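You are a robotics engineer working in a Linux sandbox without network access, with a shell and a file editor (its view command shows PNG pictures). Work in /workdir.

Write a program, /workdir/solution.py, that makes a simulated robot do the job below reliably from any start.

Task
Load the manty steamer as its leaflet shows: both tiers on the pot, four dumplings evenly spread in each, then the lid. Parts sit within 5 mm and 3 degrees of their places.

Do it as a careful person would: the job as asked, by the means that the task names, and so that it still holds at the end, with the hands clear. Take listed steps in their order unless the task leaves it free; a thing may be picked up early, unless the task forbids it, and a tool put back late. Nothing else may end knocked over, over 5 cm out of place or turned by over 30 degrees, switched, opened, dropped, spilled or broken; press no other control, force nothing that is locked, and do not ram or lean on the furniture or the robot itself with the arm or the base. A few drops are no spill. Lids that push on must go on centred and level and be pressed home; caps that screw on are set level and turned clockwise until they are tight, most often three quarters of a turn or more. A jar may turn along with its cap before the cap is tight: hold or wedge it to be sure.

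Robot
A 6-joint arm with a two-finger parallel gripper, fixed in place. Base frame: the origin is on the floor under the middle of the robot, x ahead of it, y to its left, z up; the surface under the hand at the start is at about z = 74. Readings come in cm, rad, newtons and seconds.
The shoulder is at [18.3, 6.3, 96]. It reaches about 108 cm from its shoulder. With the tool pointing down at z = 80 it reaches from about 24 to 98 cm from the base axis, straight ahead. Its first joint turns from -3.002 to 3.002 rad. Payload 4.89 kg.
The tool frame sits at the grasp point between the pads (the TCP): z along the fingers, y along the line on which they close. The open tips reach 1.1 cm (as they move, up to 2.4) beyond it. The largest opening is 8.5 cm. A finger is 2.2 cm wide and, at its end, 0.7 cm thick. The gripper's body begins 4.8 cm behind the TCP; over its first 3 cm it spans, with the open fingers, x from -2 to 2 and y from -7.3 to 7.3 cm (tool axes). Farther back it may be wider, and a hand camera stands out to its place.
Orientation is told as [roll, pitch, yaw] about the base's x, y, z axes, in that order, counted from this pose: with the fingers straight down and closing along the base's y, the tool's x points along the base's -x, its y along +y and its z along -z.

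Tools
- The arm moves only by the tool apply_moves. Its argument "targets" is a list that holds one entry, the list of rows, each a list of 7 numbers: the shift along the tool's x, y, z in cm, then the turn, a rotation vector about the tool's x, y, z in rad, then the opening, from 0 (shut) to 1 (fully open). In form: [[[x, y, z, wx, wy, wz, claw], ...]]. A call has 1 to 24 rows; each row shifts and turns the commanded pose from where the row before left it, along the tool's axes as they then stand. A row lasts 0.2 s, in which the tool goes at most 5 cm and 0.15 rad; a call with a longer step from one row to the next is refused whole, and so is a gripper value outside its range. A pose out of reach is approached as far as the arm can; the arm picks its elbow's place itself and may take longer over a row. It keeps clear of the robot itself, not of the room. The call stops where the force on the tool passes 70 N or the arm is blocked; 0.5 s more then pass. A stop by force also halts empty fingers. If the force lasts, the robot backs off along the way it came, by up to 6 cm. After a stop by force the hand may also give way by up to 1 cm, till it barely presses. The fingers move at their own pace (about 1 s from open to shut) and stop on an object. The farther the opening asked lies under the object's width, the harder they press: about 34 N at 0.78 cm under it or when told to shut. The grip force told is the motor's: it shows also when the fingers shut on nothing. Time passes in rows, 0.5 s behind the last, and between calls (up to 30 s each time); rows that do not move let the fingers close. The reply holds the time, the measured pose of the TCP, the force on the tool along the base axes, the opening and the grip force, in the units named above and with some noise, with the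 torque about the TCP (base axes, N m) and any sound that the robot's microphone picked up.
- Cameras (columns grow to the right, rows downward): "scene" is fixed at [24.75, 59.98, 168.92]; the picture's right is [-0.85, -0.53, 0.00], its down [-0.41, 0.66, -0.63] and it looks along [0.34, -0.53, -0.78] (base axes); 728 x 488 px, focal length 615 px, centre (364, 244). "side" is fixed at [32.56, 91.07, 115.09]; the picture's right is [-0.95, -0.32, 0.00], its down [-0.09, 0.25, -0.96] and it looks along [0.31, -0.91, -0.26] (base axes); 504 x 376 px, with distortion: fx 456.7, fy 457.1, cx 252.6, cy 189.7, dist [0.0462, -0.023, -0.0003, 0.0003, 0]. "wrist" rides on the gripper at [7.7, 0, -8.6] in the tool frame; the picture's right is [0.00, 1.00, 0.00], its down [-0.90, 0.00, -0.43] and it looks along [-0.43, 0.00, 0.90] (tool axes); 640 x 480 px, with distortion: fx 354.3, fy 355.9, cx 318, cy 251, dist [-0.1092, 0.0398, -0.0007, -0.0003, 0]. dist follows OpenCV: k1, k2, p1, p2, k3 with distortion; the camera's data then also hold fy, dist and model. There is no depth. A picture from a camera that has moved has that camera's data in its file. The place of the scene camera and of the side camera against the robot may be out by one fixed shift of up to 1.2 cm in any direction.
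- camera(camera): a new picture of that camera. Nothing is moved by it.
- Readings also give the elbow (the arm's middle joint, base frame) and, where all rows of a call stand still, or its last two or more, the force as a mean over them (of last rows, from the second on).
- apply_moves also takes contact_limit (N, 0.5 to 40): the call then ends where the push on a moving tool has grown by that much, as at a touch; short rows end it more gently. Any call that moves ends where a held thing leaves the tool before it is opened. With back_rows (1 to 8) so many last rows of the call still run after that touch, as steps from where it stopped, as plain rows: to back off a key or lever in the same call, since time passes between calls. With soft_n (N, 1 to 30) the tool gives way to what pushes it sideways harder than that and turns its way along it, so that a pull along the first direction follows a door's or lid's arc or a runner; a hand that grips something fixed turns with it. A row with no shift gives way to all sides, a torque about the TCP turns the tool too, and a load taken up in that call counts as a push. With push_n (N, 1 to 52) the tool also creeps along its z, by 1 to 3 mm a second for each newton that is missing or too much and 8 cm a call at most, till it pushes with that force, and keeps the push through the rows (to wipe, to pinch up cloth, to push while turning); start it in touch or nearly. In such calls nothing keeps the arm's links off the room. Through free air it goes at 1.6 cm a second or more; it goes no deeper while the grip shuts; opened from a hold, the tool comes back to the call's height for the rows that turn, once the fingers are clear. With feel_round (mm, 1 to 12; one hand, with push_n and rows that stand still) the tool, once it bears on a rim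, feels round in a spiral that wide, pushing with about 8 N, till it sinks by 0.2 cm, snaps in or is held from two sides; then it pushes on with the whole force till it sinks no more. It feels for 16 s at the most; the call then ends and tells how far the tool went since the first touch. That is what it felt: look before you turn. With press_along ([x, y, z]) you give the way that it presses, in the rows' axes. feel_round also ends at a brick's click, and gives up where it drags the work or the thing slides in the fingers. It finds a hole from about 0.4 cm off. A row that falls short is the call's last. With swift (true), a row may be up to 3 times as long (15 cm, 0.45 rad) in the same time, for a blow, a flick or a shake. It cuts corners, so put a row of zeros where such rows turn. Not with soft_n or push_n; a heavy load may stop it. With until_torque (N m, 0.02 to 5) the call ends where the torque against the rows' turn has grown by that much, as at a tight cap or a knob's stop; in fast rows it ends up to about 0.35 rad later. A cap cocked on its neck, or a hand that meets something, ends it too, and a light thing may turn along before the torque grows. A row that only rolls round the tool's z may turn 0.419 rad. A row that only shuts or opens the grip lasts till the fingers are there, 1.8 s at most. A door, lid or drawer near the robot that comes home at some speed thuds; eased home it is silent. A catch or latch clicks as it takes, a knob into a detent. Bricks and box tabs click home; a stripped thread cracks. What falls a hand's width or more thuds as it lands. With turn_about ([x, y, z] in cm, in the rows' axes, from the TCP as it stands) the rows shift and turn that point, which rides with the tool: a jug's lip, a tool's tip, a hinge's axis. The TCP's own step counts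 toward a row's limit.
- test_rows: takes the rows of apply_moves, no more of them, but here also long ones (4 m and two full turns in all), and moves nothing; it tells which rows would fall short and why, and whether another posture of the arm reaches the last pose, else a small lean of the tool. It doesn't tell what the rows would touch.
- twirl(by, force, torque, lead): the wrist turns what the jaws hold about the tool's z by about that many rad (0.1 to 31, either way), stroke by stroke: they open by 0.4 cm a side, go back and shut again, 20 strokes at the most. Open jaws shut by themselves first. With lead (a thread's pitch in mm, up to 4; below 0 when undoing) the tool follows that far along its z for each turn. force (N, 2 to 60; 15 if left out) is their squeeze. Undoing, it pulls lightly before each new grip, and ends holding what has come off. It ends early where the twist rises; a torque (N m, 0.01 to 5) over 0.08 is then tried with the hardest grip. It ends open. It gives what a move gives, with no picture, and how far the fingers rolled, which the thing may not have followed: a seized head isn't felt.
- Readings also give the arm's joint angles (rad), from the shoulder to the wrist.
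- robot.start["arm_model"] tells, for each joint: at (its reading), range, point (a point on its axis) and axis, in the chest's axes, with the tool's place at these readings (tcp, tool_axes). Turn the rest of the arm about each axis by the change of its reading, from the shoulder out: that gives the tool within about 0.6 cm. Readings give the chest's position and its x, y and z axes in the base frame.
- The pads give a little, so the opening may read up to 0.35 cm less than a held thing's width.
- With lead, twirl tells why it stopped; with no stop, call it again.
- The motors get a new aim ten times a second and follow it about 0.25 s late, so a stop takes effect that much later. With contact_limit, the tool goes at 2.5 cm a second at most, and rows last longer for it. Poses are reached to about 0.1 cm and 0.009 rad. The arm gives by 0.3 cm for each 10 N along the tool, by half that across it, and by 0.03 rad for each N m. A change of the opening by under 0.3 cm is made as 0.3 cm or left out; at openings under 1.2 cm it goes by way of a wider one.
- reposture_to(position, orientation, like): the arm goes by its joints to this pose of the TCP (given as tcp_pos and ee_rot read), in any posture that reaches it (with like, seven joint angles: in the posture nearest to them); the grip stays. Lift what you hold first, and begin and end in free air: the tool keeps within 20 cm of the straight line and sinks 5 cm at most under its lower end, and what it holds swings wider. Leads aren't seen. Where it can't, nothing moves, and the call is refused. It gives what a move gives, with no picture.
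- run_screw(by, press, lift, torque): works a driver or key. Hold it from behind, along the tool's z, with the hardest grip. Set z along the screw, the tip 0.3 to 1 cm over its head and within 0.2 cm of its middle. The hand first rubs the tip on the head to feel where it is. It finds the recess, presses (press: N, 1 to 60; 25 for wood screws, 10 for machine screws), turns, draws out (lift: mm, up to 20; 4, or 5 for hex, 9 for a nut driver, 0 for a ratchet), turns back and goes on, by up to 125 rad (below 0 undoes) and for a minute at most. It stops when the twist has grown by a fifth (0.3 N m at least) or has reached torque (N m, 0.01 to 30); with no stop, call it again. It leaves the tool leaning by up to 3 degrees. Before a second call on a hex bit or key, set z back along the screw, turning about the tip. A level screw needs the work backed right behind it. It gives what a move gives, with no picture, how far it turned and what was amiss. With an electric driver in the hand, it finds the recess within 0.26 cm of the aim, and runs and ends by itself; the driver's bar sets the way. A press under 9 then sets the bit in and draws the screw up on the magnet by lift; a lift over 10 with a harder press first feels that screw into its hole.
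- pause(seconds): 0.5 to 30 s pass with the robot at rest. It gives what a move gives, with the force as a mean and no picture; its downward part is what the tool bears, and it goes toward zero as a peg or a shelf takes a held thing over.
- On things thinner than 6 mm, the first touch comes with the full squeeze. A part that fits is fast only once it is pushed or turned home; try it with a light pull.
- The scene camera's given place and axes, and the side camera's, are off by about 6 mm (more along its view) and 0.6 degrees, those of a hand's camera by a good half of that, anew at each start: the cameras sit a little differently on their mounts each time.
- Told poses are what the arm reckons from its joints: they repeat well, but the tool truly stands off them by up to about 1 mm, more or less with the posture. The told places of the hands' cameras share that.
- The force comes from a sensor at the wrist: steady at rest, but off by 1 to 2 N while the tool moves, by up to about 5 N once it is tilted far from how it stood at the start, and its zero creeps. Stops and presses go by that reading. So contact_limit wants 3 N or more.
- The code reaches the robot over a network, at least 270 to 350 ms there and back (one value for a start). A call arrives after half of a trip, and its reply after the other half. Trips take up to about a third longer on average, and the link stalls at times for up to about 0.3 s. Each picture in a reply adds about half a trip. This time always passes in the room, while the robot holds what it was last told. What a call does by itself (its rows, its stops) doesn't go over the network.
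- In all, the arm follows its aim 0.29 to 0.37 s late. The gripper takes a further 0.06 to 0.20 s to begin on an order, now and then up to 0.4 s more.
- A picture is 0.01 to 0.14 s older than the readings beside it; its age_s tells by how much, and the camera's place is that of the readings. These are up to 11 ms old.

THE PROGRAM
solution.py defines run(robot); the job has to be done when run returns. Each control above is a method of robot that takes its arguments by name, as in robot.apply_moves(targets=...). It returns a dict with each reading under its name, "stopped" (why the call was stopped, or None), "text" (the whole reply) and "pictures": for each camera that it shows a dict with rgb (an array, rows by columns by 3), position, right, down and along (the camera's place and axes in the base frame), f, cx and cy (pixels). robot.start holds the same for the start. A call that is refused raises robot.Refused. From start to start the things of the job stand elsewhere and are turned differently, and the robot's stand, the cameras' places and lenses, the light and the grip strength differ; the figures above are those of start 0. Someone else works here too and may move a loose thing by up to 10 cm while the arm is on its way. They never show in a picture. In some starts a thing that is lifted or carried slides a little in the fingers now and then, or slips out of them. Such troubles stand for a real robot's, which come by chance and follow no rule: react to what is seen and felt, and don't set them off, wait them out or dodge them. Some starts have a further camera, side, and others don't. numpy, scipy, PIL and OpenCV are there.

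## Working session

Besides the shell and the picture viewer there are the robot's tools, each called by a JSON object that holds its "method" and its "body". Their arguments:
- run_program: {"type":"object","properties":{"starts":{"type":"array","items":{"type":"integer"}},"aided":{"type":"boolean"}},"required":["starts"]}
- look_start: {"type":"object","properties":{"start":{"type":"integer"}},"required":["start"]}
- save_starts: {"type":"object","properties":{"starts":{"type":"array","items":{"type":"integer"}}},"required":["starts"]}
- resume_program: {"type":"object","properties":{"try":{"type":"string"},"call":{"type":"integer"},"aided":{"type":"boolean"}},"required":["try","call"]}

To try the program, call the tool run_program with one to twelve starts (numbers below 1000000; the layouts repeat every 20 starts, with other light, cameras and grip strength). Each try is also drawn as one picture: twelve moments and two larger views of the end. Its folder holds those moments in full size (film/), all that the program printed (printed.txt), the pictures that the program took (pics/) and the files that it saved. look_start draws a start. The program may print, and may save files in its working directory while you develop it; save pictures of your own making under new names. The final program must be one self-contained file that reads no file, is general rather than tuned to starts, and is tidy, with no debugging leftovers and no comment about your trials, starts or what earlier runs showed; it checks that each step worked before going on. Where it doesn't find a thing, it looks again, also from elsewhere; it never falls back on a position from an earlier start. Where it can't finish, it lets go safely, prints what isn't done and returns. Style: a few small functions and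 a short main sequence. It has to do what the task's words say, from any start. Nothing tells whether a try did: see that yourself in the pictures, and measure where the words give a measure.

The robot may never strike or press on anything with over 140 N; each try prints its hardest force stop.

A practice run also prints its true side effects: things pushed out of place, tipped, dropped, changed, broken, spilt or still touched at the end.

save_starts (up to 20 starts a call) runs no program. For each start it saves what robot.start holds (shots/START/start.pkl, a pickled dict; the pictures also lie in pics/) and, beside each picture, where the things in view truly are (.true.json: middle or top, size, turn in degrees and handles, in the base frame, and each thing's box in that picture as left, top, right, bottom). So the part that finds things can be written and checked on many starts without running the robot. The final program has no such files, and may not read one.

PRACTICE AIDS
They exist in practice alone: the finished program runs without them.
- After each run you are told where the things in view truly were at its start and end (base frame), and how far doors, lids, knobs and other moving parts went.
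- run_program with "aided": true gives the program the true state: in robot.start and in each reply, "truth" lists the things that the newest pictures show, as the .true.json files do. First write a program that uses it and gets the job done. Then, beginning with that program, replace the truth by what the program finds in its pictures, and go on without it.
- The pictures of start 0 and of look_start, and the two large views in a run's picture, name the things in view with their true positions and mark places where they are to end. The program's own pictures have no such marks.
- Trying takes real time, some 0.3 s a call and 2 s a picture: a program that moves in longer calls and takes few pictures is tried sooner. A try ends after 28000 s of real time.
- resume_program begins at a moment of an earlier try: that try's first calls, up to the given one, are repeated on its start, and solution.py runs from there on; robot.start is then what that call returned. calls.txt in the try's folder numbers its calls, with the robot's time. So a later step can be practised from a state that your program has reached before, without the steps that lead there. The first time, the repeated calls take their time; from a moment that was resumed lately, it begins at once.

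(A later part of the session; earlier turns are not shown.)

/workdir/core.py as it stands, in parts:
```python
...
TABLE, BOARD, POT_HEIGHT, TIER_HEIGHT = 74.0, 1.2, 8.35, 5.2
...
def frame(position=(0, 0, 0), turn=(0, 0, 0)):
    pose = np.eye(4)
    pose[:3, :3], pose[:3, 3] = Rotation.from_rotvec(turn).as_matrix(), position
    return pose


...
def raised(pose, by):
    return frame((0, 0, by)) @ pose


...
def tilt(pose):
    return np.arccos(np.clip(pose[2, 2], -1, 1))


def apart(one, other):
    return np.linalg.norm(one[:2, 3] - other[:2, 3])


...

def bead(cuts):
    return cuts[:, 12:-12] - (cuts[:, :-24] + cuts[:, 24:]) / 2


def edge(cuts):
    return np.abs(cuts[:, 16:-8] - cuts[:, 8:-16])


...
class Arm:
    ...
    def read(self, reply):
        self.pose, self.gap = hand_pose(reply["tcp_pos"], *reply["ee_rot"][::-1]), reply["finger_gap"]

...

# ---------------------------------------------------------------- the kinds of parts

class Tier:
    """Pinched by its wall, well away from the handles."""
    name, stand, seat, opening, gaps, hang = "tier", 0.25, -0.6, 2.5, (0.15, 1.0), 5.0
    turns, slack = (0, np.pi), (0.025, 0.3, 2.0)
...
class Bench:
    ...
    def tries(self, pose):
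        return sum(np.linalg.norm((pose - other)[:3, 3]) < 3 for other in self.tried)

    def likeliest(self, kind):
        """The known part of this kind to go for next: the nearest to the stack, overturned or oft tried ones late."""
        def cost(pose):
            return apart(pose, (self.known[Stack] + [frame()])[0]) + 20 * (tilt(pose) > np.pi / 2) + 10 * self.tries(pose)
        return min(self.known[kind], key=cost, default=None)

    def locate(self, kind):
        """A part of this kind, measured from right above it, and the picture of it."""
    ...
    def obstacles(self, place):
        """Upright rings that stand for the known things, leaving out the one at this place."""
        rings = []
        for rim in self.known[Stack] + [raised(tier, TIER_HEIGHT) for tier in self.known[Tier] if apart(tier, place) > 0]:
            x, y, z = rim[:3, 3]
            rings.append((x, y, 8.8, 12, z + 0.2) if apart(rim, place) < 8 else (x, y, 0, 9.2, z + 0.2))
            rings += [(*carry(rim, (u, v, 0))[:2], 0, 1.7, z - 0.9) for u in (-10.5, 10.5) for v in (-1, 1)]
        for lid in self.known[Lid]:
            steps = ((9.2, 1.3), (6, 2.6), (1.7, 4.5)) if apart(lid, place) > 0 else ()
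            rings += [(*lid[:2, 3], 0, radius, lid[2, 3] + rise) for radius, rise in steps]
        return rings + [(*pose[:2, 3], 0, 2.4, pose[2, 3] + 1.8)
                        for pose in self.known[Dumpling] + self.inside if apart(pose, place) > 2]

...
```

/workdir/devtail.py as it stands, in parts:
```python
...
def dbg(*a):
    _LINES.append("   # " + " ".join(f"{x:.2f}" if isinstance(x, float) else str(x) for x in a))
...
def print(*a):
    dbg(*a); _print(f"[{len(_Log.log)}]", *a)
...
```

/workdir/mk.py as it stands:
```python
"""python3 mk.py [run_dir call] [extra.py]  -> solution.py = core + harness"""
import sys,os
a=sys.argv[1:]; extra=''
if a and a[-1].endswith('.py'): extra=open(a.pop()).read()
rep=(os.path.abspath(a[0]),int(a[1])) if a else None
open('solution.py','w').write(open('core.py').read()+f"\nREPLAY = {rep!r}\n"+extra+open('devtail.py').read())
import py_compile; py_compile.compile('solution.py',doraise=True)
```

{"method": "run_program", "body": {"starts": [67,73,75,76,77,78,79,80]}}

```text
start 67: the program ran to its end; ended at 892 s after 464 calls; force stops 0; side effects: none; picture: runs/027_start67/film.png
truly, at the start (base frame, cm): steamer pot middle [69.0, -18.1, 78.2], turned -18.0 degrees; steamer tier middle [52.4, 8.6, 76.8], turned -89.0 degrees; frozen dumpling middle [57.7, -38.0, 76.9], turned 159.0 degrees; frozen dumpling middle [59.3, -45.3, 76.3], turned -87.0 degrees; frozen dumpling middle [53.3, -52.1, 76.9], turned -178.0 degrees; frozen dumpling middle [54.7, -62.8, 76.9], turned 80.0 degrees; steamer tier middle [73.0, 7.5, 76.8], turned -90.0 degrees; frozen dumpling middle [45.0, -34.0, 76.9], turned 19.0 degrees; frozen dumpling middle [44.2, -42.3, 76.9], turned -73.0 degrees; frozen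 dumpling middle [45.5, -51.9, 76.9], turned 10.0 degrees; frozen dumpling middle [46.4, -64.7, 76.3], turned -96.0 degrees; steamer lid middle [73.5, -51.7, 76.9], turned -4.0 degrees; checked towel middle [56.9, 32.2, 76.0], its own corners [[53.9, 39.1, 74.1], [66.3, 34.1, 74.1], [68.5, 24.7, 74.1], [46.6, 30.2, 74.2]], 22% lying open; steamer leaflet middle [94.5, 8.1, 88.3], turned -87.0 degrees
truly, at the end (base frame, cm): steamer pot middle [69.0, -18.1, 78.2], turned -18.0 degrees; steamer tier middle [69.0, -18.2, 88.9], turned -18.0 degrees; frozen dumpling middle [65.0, -20.4, 83.6], turned 15.0 degrees; frozen dumpling middle [71.2, -22.4, 88.2], turned -131.0 degrees; frozen dumpling middle [73.2, -16.1, 83.6], turned -87.0 degrees; frozen dumpling middle [71.0, -22.2, 83.6], turned -54.0 degrees; steamer tier middle [69.1, -18.1, 84.3], turned -18.0 degrees; frozen dumpling middle [66.9, -14.0, 83.6], turned 13.0 degrees; frozen dumpling middle [73.2, -16.1, 88.2], turned 15.0 degrees; frozen dumpling middle [66.9, -14.1, 88.2], turned 16.0 degrees; frozen dumpling middle [64.8, -20.5, 88.2], turned 1.0 degrees; steamer lid middle [69.0, -18.3, 93.6], turned 39.0 degrees
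[6] INJECT mean 154 from 97 blur 0.9
   tipped near [73.08, -16.01, 92.7]
[66] Setback: it has slipped out of the fingers.
[109] Setback: it has slipped out of the fingers.
   tipped near [71.21, -22.37, 92.7]
[145] Setback: it has slipped out of the fingers.
   tipped near [65.04, -20.37, 97.28]
[289] Setback: it has slipped out of the fingers.
[321] Setback: it has slipped out of the fingers.

start 73: the program ran to its end; ended at 950 s after 426 calls; force stops 0; side effects: none; picture: runs/027_start73/film.png
truly, at the start (base frame, cm): steamer pot middle [64.7, -13.4, 78.2], turned 2.0 degrees; steamer tier middle [46.4, 13.7, 76.8], turned -93.0 degrees; frozen dumpling middle [49.6, -32.4, 76.9], turned 90.0 degrees; frozen dumpling middle [49.6, -39.8, 76.9], turned 137.0 degrees; frozen dumpling middle [49.6, -47.2, 76.9], turned -176.0 degrees; frozen dumpling middle [50.5, -58.0, 76.9], turned 34.0 degrees; steamer tier middle [67.9, 12.6, 76.8], turned -88.0 degrees; frozen dumpling middle [36.4, -32.2, 76.3], turned 129.0 degrees; frozen dumpling middle [41.8, -39.8, 76.9], turned -35.0 degrees; frozen dumpling middle [39.6, -47.9, 76.9], turned 160.0 degrees; frozen dumpling middle [39.6, -56.9, 76.9], turned -155.0 degrees; steamer lid middle [66.5, -39.1, 76.9], turned -178.0 degrees; dumpling board middle [45.7, -43.5, 74.6], turned -90.0 degrees
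truly, at the end (base frame, cm): steamer pot middle [64.7, -13.4, 78.2], turned 2.0 degrees; steamer tier middle [64.8, -13.3, 88.9], turned -177.0 degrees; frozen dumpling middle [61.4, -10.3, 83.6], turned 59.0 degrees; frozen dumpling middle [61.5, -10.1, 88.2], turned 133.0 degrees; frozen dumpling middle [68.0, -9.9, 83.6], turned 114.0 degrees; frozen dumpling middle [68.2, -16.5, 83.6], turned 65.0 degrees; steamer tier middle [64.7, -13.4, 84.3], turned 3.0 degrees; frozen dumpling middle [61.8, -16.7, 88.2], turned 5.0 degrees; frozen dumpling middle [61.6, -16.9, 83.6], turned -5.0 degrees; frozen dumpling middle [68.0, -9.8, 88.2], turned 99.0 degrees; frozen dumpling middle [68.4, -16.5, 88.2], turned -124.0 degrees; steamer lid middle [64.7, -13.2, 93.6], turned -145.0 degrees
truly, parts that move: pink bun box left inner wall turns from 90 (shut) to 0 (open) degrees: 0 at the start, 0 to 0 on the way, 0 at the end; pink bun box left wall top turns from 90 (shut) to 0 (open) degrees: 0 at the start, 0 to 0 on the way, 0 at the end; pink bun box right front ear turns from 90 (shut) to 0 (open) degrees: -0 at the start, -0 to -0 on the way, -0 at the end
[6] INJECT mean 135 from 113 blur 0.9
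   tipped near [67.89, -10.0, 92.8]
[64] Setback: it has slipped out of the fingers.
   tipped near [67.79, -9.9, 92.74]
[104] Setback: it has slipped out of the fingers.
[175] Setback: the dumpling is no longer where it was.
   tipped near [67.98, -9.92, 97.43]
[240] Setback: it has slipped out of the fingers.

start 75: the program ran to its end; ended at 858 s after 420 calls; force stops 0; side effects: none; picture: runs/027_start75/film.png
truly, at the start (base frame, cm): steamer pot middle [52.9, -24.3, 78.2], turned -91.0 degrees; steamer tier middle [41.9, 3.0, 76.8], turned -81.0 degrees; frozen dumpling middle [46.3, -41.5, 76.9], turned 139.0 degrees; frozen dumpling middle [44.6, -49.8, 76.9], turned 137.0 degrees; frozen dumpling middle [44.6, -57.2, 76.9], turned -176.0 degrees; frozen dumpling middle [48.0, -64.4, 76.9], turned -36.0 degrees; steamer tier middle [69.1, 3.7, 76.8], turned -85.0 degrees; frozen dumpling middle [37.3, -38.6, 76.9], turned -39.0 degrees; frozen dumpling middle [36.8, -49.8, 76.9], turned -35.0 degrees; frozen dumpling middle [36.8, -57.2, 76.9], turned 12.0 degrees; frozen dumpling middle [32.9, -69.7, 76.3], turned 143.0 degrees; steamer lid middle [65.3, -50.2, 76.9], turned 17.0 degrees
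truly, at the end (base frame, cm): steamer pot middle [52.9, -24.3, 78.2], turned -91.0 degrees; steamer tier middle [52.8, -24.3, 84.3], turned -91.0 degrees; frozen dumpling middle [49.5, -21.1, 83.6], turned 58.0 degrees; frozen dumpling middle [56.0, -21.0, 83.6], turned -132.0 degrees; frozen dumpling middle [56.1, -21.0, 88.2], turned -39.0 degrees; frozen dumpling middle [56.1, -27.7, 83.6], turned -6.0 degrees; steamer tier middle [52.8, -24.4, 88.9], turned -91.0 degrees; frozen dumpling middle [56.1, -27.7, 88.2], turned -19.0 degrees; frozen dumpling middle [49.5, -27.7, 83.6], turned -95.0 degrees; frozen dumpling middle [49.5, -21.2, 88.2], turned -115.0 degrees; frozen dumpling middle [49.5, -27.7, 88.2], turned 122.0 degrees; steamer lid middle [52.8, -24.5, 93.6], turned 47.0 degrees
truly, parts that move: light switch rocker turns from -7 (shut) to 7 (open) degrees: 7 at the start, 7 to 7 on the way, 7 at the end
[6] INJECT mean 137 from 145 blur 0.9
   tipped near [56.15, -27.62, 92.77]
[104] Setback: it has slipped out of the fingers.
   tipped near [56.09, -27.68, 92.81]
[136] Setback: it has slipped out of the fingers.
   tipped near [55.83, -27.54, 92.88]
[179] Setback: it has slipped out of the fingers.

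start 76: the program ran to its end; ended at 1181 s after 502 calls; force stops 0; side effects: none; picture: runs/027_start76/film.png
truly, at the start (base frame, cm): steamer pot middle [56.8, -20.0, 78.2], turned -90.0 degrees; steamer tier middle [47.2, 7.5, 76.8], turned -89.0 degrees; frozen dumpling middle [53.6, -36.4, 76.9], turned 178.0 degrees; frozen dumpling middle [50.5, -43.6, 76.9], turned 2.0 degrees; frozen dumpling middle [51.9, -56.5, 76.9], turned 2.0 degrees; frozen dumpling middle [52.2, -62.9, 76.9], turned 100.0 degrees; steamer tier middle [69.8, 8.3, 76.8], turned -91.0 degrees; frozen dumpling middle [36.6, -33.4, 76.3], turned 160.0 degrees; frozen dumpling middle [41.8, -44.8, 76.9], turned -35.0 degrees; frozen dumpling middle [41.8, -52.2, 76.9], turned 12.0 degrees; frozen dumpling middle [36.2, -61.8, 76.3], turned -121.0 degrees; steamer lid middle [68.9, -44.6, 76.9], turned -94.0 degrees; steamer leaflet middle [92.3, 13.2, 88.3], turned -86.0 degrees; checked towel middle [51.9, 32.2, 76.0], its own corners [[48.9, 39.1, 74.1], [61.3, 34.2, 74.1], [63.5, 24.7, 74.1], [41.6, 30.2, 74.2]], 22% lying open
truly, at the end (base frame, cm): steamer pot middle [56.8, -20.0, 78.2], turned -90.0 degrees; steamer tier middle [56.8, -20.0, 84.3], turned -89.0 degrees; frozen dumpling middle [60.1, -23.3, 83.6], turned 58.0 degrees; frozen dumpling middle [53.5, -23.4, 88.2], turned 101.0 degrees; frozen dumpling middle [59.9, -16.7, 83.6], turned 112.0 degrees; frozen dumpling middle [53.5, -16.9, 83.6], turned 129.0 degrees; steamer tier middle [56.8, -20.0, 88.9], turned -89.0 degrees; frozen dumpling middle [60.2, -23.3, 88.2], turned 155.0 degrees; frozen dumpling middle [53.5, -23.4, 83.6], turned 65.0 degrees; frozen dumpling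 middle [60.0, -16.7, 88.2], turned 159.0 degrees; frozen dumpling middle [53.3, -16.8, 88.2], turned -53.0 degrees; steamer lid middle [56.7, -20.0, 93.6], turned -62.0 degrees
truly, parts that move: pink bun box right front ear turns from 90 (shut) to 0 (open) degrees: -0 at the start, -0 to -0 on the way, -0 at the end
[6] INJECT mean 137 from 122 blur 0.9
   tipped near [53.54, -23.26, 92.67]
[70] Setback: it has slipped out of the fingers.
   tipped near [53.46, -16.79, 92.9]
[161] Setback: it has slipped out of the fingers.
[313] Setback: the dumpling is no longer where it was.
[327] Setback: it has slipped out of the fingers.
   tipped near [53.43, -16.76, 97.25]
[343] Setback: it has slipped out of the fingers.

start 77: the program ran to its end; ended at 967 s after 401 calls; force stops 0; side effects: none; picture: runs/027_start77/film.png
truly, at the start (base frame, cm): steamer pot middle [63.0, -29.4, 78.2], turned -91.0 degrees; steamer tier middle [47.2, -2.3, 76.8], turned -88.0 degrees; frozen dumpling middle [48.9, -47.0, 76.9], turned 91.0 degrees; frozen dumpling middle [49.1, -54.4, 76.9], turned 138.0 degrees; frozen dumpling middle [49.7, -62.8, 76.9], turned -91.0 degrees; frozen dumpling middle [51.2, -71.6, 76.9], turned -176.0 degrees; steamer tier middle [68.0, -2.5, 76.8], turned -90.0 degrees; frozen dumpling middle [41.1, -47.2, 76.9], turned -81.0 degrees; frozen dumpling middle [41.3, -54.6, 76.9], turned -34.0 degrees; frozen dumpling middle [41.4, -62.0, 76.9], turned 13.0 degrees; frozen dumpling middle [41.6, -69.4, 76.9], turned 60.0 degrees; steamer lid middle [71.2, -58.6, 76.9], turned -118.0 degrees; dumpling board middle [45.2, -58.2, 74.6], turned -89.0 degrees
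truly, at the end (base frame, cm): steamer pot middle [63.0, -29.4, 78.2], turned -91.0 degrees; steamer tier middle [63.0, -29.4, 88.9], turned -91.0 degrees; frozen dumpling middle [66.3, -32.7, 83.6], turned 172.0 degrees; frozen dumpling middle [66.3, -32.8, 88.2], turned 123.0 degrees; frozen dumpling middle [66.2, -26.3, 83.6], turned 178.0 degrees; frozen dumpling middle [59.7, -32.6, 88.2], turned -66.0 degrees; steamer tier middle [63.0, -29.4, 84.3], turned -91.0 degrees; frozen dumpling middle [59.8, -26.1, 88.2], turned 49.0 degrees; frozen dumpling middle [59.6, -32.5, 83.6], turned 146.0 degrees; frozen dumpling middle [59.8, -26.1, 83.6], turned 33.0 degrees; frozen dumpling middle [66.4, -26.1, 88.2], turned -100.0 degrees; steamer lid middle [63.0, -29.4, 93.6], turned -89.0 degrees
truly, parts that move: light switch rocker turns from -7 (shut) to 7 (open) degrees: 7 at the start, 7 to 7 on the way, 7 at the end
[6] INJECT mean 150 from 116 blur 0.01
   tipped near [59.61, -32.42, 92.67]
[70] Setback: it has slipped out of the fingers.
   tipped near [59.94, -32.15, 92.71]
[97] Setback: it has slipped out of the fingers.
   tipped near [59.54, -32.54, 92.86]
[142] Setback: it has slipped out of the fingers.

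start 78: the program ran to its end; ended at 658 s after 296 calls; force stops 0; side effects: none; picture: runs/027_start78/film.png
truly, at the start (base frame, cm): steamer pot middle [58.3, -8.3, 78.2], turned -92.0 degrees; steamer tier middle [45.1, 18.1, 76.8], turned -90.0 degrees; frozen dumpling middle [52.6, -26.3, 76.9], turned 150.0 degrees; frozen dumpling middle [43.2, -35.1, 76.9], turned 125.0 degrees; frozen dumpling middle [49.6, -42.2, 76.9], turned -176.0 degrees; frozen dumpling middle [44.8, -52.3, 76.9], turned -98.0 degrees; steamer tier middle [69.2, 19.7, 76.8], turned -95.0 degrees; frozen dumpling middle [38.7, -21.7, 76.2], turned -128.0 degrees; frozen dumpling middle [40.3, -43.3, 76.9], turned -167.0 degrees; frozen dumpling middle [52.7, -49.4, 76.9], turned -107.0 degrees; frozen dumpling middle [35.9, -52.7, 76.2], turned 105.0 degrees; steamer lid middle [71.0, -37.3, 76.9], turned -137.0 degrees; dumpling board middle [45.7, -38.5, 74.6], turned -90.0 degrees
truly, at the end (base frame, cm): steamer pot middle [58.3, -8.3, 78.2], turned -92.0 degrees; steamer tier middle [58.3, -8.3, 84.3], turned -91.0 degrees; frozen dumpling middle [61.5, -11.7, 83.6], turned 70.0 degrees; frozen dumpling middle [55.0, -11.6, 88.2], turned 71.0 degrees; frozen dumpling middle [61.7, -5.2, 83.6], turned -76.0 degrees; frozen dumpling middle [61.5, -11.7, 88.2], turned -78.0 degrees; steamer tier middle [58.3, -8.4, 88.9], turned -91.0 degrees; frozen dumpling middle [55.0, -11.6, 83.6], turned -5.0 degrees; frozen dumpling middle [61.7, -5.2, 88.2], turned -66.0 degrees; frozen dumpling middle [55.1, -4.9, 83.6], turned -127.0 degrees; frozen dumpling middle [55.1, -5.0, 88.2], turned 57.0 degrees; steamer lid middle [58.3, -8.4, 93.6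], turned -138.0 degrees
truly, parts that move: light switch rocker turns from -7 (shut) to 7 (open) degrees: 7 at the start, 7 to 7 on the way, 7 at the end
[6] INJECT mean 153 from 125 blur 0.01
   tipped near [61.57, -5.01, 92.83]
[87] Setback: it has slipped out of the fingers.
   tipped near [54.99, -11.49, 97.37]
[199] Setback: it has slipped out of the fingers.

start 79: the program ran to its end; ended at 918 s after 413 calls; force stops 0; side effects: none; picture: runs/027_start79/film.png
truly, at the start (base frame, cm): steamer pot middle [66.6, -25.8, 78.2], turned 100.0 degrees; steamer tier middle [47.0, 2.5, 76.8], turned -90.0 degrees; frozen dumpling middle [49.6, -38.8, 76.9], turned -133.0 degrees; frozen dumpling middle [48.0, -49.3, 76.9], turned -16.0 degrees; frozen dumpling middle [49.6, -57.2, 76.9], turned -176.0 degrees; frozen dumpling middle [52.3, -68.2, 76.9], turned -19.0 degrees; steamer tier middle [68.0, 2.5, 76.8], turned -90.0 degrees; frozen dumpling middle [36.3, -42.4, 76.3], turned -71.0 degrees; frozen dumpling middle [38.4, -50.9, 76.9], turned 64.0 degrees; frozen dumpling middle [40.4, -59.4, 76.9], turned -77.0 degrees; frozen dumpling middle [36.5, -68.4, 76.3], turned -101.0 degrees; steamer lid middle [67.9, -54.6, 76.9], turned -168.0 degrees; dumpling board middle [45.7, -53.5, 74.6], turned -90.0 degrees
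truly, at the end (base frame, cm): steamer pot middle [66.6, -25.9, 78.2], turned 100.0 degrees; steamer tier middle [66.7, -25.9, 88.9], turned -81.0 degrees; frozen dumpling middle [70.4, -28.8, 83.6], turned -114.0 degrees; frozen dumpling middle [63.8, -29.9, 83.6], turned 94.0 degrees; frozen dumpling middle [69.3, -22.3, 83.6], turned 134.0 degrees; frozen dumpling middle [62.6, -23.3, 83.6], turned 8.0 degrees; steamer tier middle [66.6, -26.1, 84.3], turned -81.0 degrees; frozen dumpling middle [70.5, -28.7, 88.2], turned -110.0 degrees; frozen dumpling middle [69.3, -22.1, 88.2], turned -128.0 degrees; frozen dumpling middle [63.9, -29.7, 88.2], turned -138.0 degrees; frozen dumpling middle [62.8, -23.2, 88.2], turned 5.0 degrees; steamer lid middle [66.7, -25.9, 93.6], turned -159.0 degrees; bun box leaflet middle [96.4, -41.0, 88.3], turned -90.0 degrees
truly, parts that move: light switch rocker turns from -7 (shut) to 7 (open) degrees: 7 at the start, 7 to 7 on the way, 7 at the end; pink bun box right front ear turns from 90 (shut) to 0 (open) degrees: -0 at the start, -0 to -0 on the way, -0 at the end
[6] INJECT mean 147 from 132 blur 0.9
   tipped near [63.96, -29.77, 97.27]
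[167] Setback: it has slipped out of the fingers.
   tipped near [63.92, -29.74, 97.27]
[206] Setback: it has slipped out of the fingers.
   tipped near [65.47, -28.54, 96.84]
[224] Setback: it has slipped out of the fingers.
[246] Setback: the fingers were stopped on the way to the dumpling.

start 80: the program ran to its end; ended at 992 s after 441 calls; force stops 0; side effects: none; picture: runs/027_start80/film.png
truly, at the start (base frame, cm): steamer pot middle [52.6, -13.4, 78.2], turned -88.0 degrees; steamer tier middle [42.0, 12.5, 76.8], turned -90.0 degrees; frozen dumpling middle [46.0, -31.0, 76.9], turned -87.0 degrees; frozen dumpling middle [47.4, -39.5, 76.9], turned 44.0 degrees; frozen dumpling middle [44.6, -47.2, 76.9], turned -176.0 degrees; frozen dumpling middle [47.1, -57.6, 76.9], turned -157.0 degrees; steamer tier middle [63.0, 12.5, 76.8], turned -90.0 degrees; frozen dumpling middle [37.7, -27.1, 76.3], turned 52.0 degrees; frozen dumpling middle [31.3, -39.3, 76.3], turned 96.0 degrees; frozen dumpling middle [36.8, -47.2, 76.9], turned 12.0 degrees; frozen dumpling middle [33.4, -54.6, 76.9], turned 36.0 degrees; steamer lid middle [63.7, -36.8, 76.9], turned -88.0 degrees; checked towel middle [46.9, 37.2, 76.0], its own corners [[43.9, 44.1, 74.1], [56.3, 39.1, 74.1], [58.5, 29.7, 74.1], [36.6, 35.2, 74.2]], 22% lying open; steamer leaflet middle [87.6, 21.8, 88.3], turned -99.0 degrees
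truly, at the end (base frame, cm): steamer pot middle [52.6, -13.4, 78.2], turned -88.0 degrees; steamer tier middle [52.5, -13.3, 84.3], turned -88.0 degrees; frozen dumpling middle [55.9, -16.5, 83.6], turned -86.0 degrees; frozen dumpling middle [49.3, -16.6, 83.6], turned 155.0 degrees; frozen dumpling middle [55.8, -10.0, 88.2], turned -64.0 degrees; frozen dumpling middle [55.6, -9.9, 83.6], turned 143.0 degrees; steamer tier middle [52.5, -13.4, 88.9], turned -88.0 degrees; frozen dumpling middle [49.4, -16.9, 88.2], turned 174.0 degrees; frozen dumpling middle [55.9, -16.5, 88.2], turned 66.0 degrees; frozen dumpling middle [49.2, -10.2, 88.2], turned 154.0 degrees; frozen dumpling middle [49.2, -10.2, 83.6], turned 86.0 degrees; steamer lid middle [52.4, -13.4, 93.6], turned -57.0 degrees
truly, parts that move: light switch rocker turns from -7 (shut) to 7 (open) degrees: 7 at the start, 7 to 7 on the way, 7 at the end; pink bun box left front ear turns from 90 (shut) to 0 (open) degrees: -0 at the start, -0 to -0 on the way, -0 at the end; pink bun box front wall turns from 90 (shut) to 0 (open) degrees: 0 at the start, 0 to 0 on the way, 0 at the end
[6] INJECT mean 139 from 138 blur 0.01
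[40] Setback: it has slipped out of the fingers.
   tipped near [49.42, -16.61, 92.72]
[90] Setback: it has slipped out of the fingers.
   tipped near [49.62, -16.6, 92.84]
[125] Setback: it has slipped out of the fingers.
   tipped near [49.4, -10.14, 92.7]
[202] Setback: it has slipped out of the fingers.
[372] Setback: it has slipped out of the fingers.
```

```bash
cd /workdir && cp core.py core_v7_dbg.py && python3 - <<'E'
import re
L=open('core.py').read().split('\n')
out=[l for l in L if 'dbg(' not in l]
print([l.strip()[:50] for l in L if 'dbg(' in l])
open('final.py','w').write('\n'.join(out))
E
awk 'length>118 {print FILENAME":"FNR": "length": "$0}' final.py; wc -l final.py; python3 -m pyflakes final.py 2>&1 | head; python3 -m pycodestyle --max-line-length=120 final.py 2>&1 | head
```

```text
['dbg("in hand", (np.linalg.inv(arm.pose @ arm.held)', 'else: dbg("in hand NONE")', 'dbg("rest", felt, "NONE" if seen is None else np.r', 'if part is not None: dbg("cover", np.r_[np.degrees', 'dbg("straighten", offset(bench.rims[-1], bench.rim', 'dbg("size_up", np.r_[np.degrees(tilt(pose)), pose[', 'dbg("refit", pose[:3, 3] - guess[:3, 3], np.array(', 'if wrong or len(pairs) == 4: dbg("fill", *[f"{erro']
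final.py:532: 121:               for angle in np.radians(np.arange(36, 145, 18)) for half in (0, np.pi) for side in (-np.pi / 2, np.pi / 2)]
final.py:650: 122:             return apart(pose, (self.known[Stack] + [frame()])[0]) + 20 * (tilt(pose) > np.pi / 2) + 10 * self.tries(pose)
final.py:679: 122:         for rim in self.known[Stack] + [raised(tier, TIER_HEIGHT) for tier in self.known[Tier] if apart(tier, place) > 0]:
960 final.py
python3.13: No module named pyflakes
python3.13: No module named pycodestyle
```

```bash
cd /workdir && python3 - <<'E'
s=open('final.py').read()
def rep(a,b):
    global s
    assert s.count(a)==1,a
    s=s.replace(a,b)
rep('''              for angle in np.radians(np.arange(36, 145, 18)) for half in (0, np.pi) for side in (-np.pi / 2, np.pi / 2)]
''','''              for angle in np.radians(np.arange(36, 145, 18))
              for half in (0, np.pi) for side in (-np.pi / 2, np.pi / 2)]
''')
rep('''        def cost(pose):
            return apart(pose, (self.known[Stack] + [frame()])[0]) + 20 * (tilt(pose) > np.pi / 2) + 10 * self.tries(pose)
        return min(self.known[kind], key=cost, default=None)
''','''        def cost(pose):
            return apart(pose, stack) + 20 * (tilt(pose) > np.pi / 2) + 10 * self.tries(pose)
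        stack = (self.known[Stack] + [frame()])[0]
        return min(self.known[kind], key=cost, default=None)
''')
rep('''        rings = []
        for rim in self.known[Stack] + [raised(tier, TIER_HEIGHT) for tier in self.known[Tier] if apart(tier, place) > 0]:
''','''        rings, tiers = [], [raised(tier, TIER_HEIGHT) for tier in self.known[Tier] if apart(tier, place) > 0]
        for rim in self.known[Stack] + tiers:
''')
rep('''# ---------------------------------------------------------------- the kinds of parts
''','''# ---------------------------------------------------------------- the kinds of parts
# stand: height over the table; seat: height over the rim below; opening: of the fingers before the grasp;
# gaps: their range with the part in them; hang: how far it reaches below the hand; turns: that leave it the
# same; slack: the tilt, rise and shift up to which it counts as seated.
''')
rep('''def bead(cuts):
    return''','''def bead(cuts):
    """How much brighter each point of the cuts is than its two sides."""
    return''')
rep('''def edge(cuts):
    return''','''def edge(cuts):
    """How much the brightness steps at each point of the cuts."""
    return''')
open('final.py','w').write(s)
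E
awk 'length>120' final.py; cp final.py core.py; echo 'def _noop(): pass' > /dev/null; python3 mk.py; sed -n 520,560p final.py
```

```text
    room = np.full(len(points), np.inf)
    for x, y, inner, outer, top in rings:
        radius = np.hypot(points[..., 0] - x, points[..., 1] - y)
        room = np.minimum(room, np.maximum(np.maximum(inner - radius, radius - outer), points[..., 2] - top).min(1))
    return room


# ---------------------------------------------------------------- the kinds of parts
# stand: height over the table; seat: height over the rim below; opening: of the fingers before the grasp;
# gaps: their range with the part in them; hang: how far it reaches below the hand; turns: that leave it the
# same; slack: the tilt, rise and shift up to which it counts as seated.

class Tier:
    """Pinched by its wall, well away from the handles."""
    name, stand, seat, opening, gaps, hang = "tier", 0.25, -0.6, 2.5, (0.15, 1.0), 5.0
    turns, slack = (0, np.pi), (0.025, 0.3, 2.0)
    grasps = [frame(turn=(0, 0, angle + half)) @ hand_pose((8.9, 0, 4.65), side)
              for angle in np.radians(np.arange(36, 145, 18))
              for half in (0, np.pi) for side in (-np.pi / 2, np.pi / 2)]
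    fit, see = staticmethod(fit_tier), staticmethod(see_tiers)


class Lid:
    """Taken by its knob."""
    name, stand, seat, opening, gaps, hang = "lid", 1.22, 0.37, 6.0, (2.6, 3.6), 6.2
    turns, slack = np.arange(12) * np.pi / 6, (0.07, 0.5, 0.4)
    grasps = [hand_pose((0, 0, 5.0), yaw) for yaw in turns]
    fit, see = staticmethod(fit_lid), staticmethod(see_lids)


class Dumpling:
    """Taken round its belly, with the fingers closing level and the hand leaning as needed."""
    name, opening, gaps = "dumpling", 6.0, (3.3, 5.1)
    leans = [hand_pose((0, 0, 0), yaw, pitch)
             for yaw in np.radians(np.arange(0, 360, 10)) for pitch in np.radians(np.arange(-55, 56, 5))]


class Stack:
    """The pot with the tiers that sit on it."""
    name = "pot"
```

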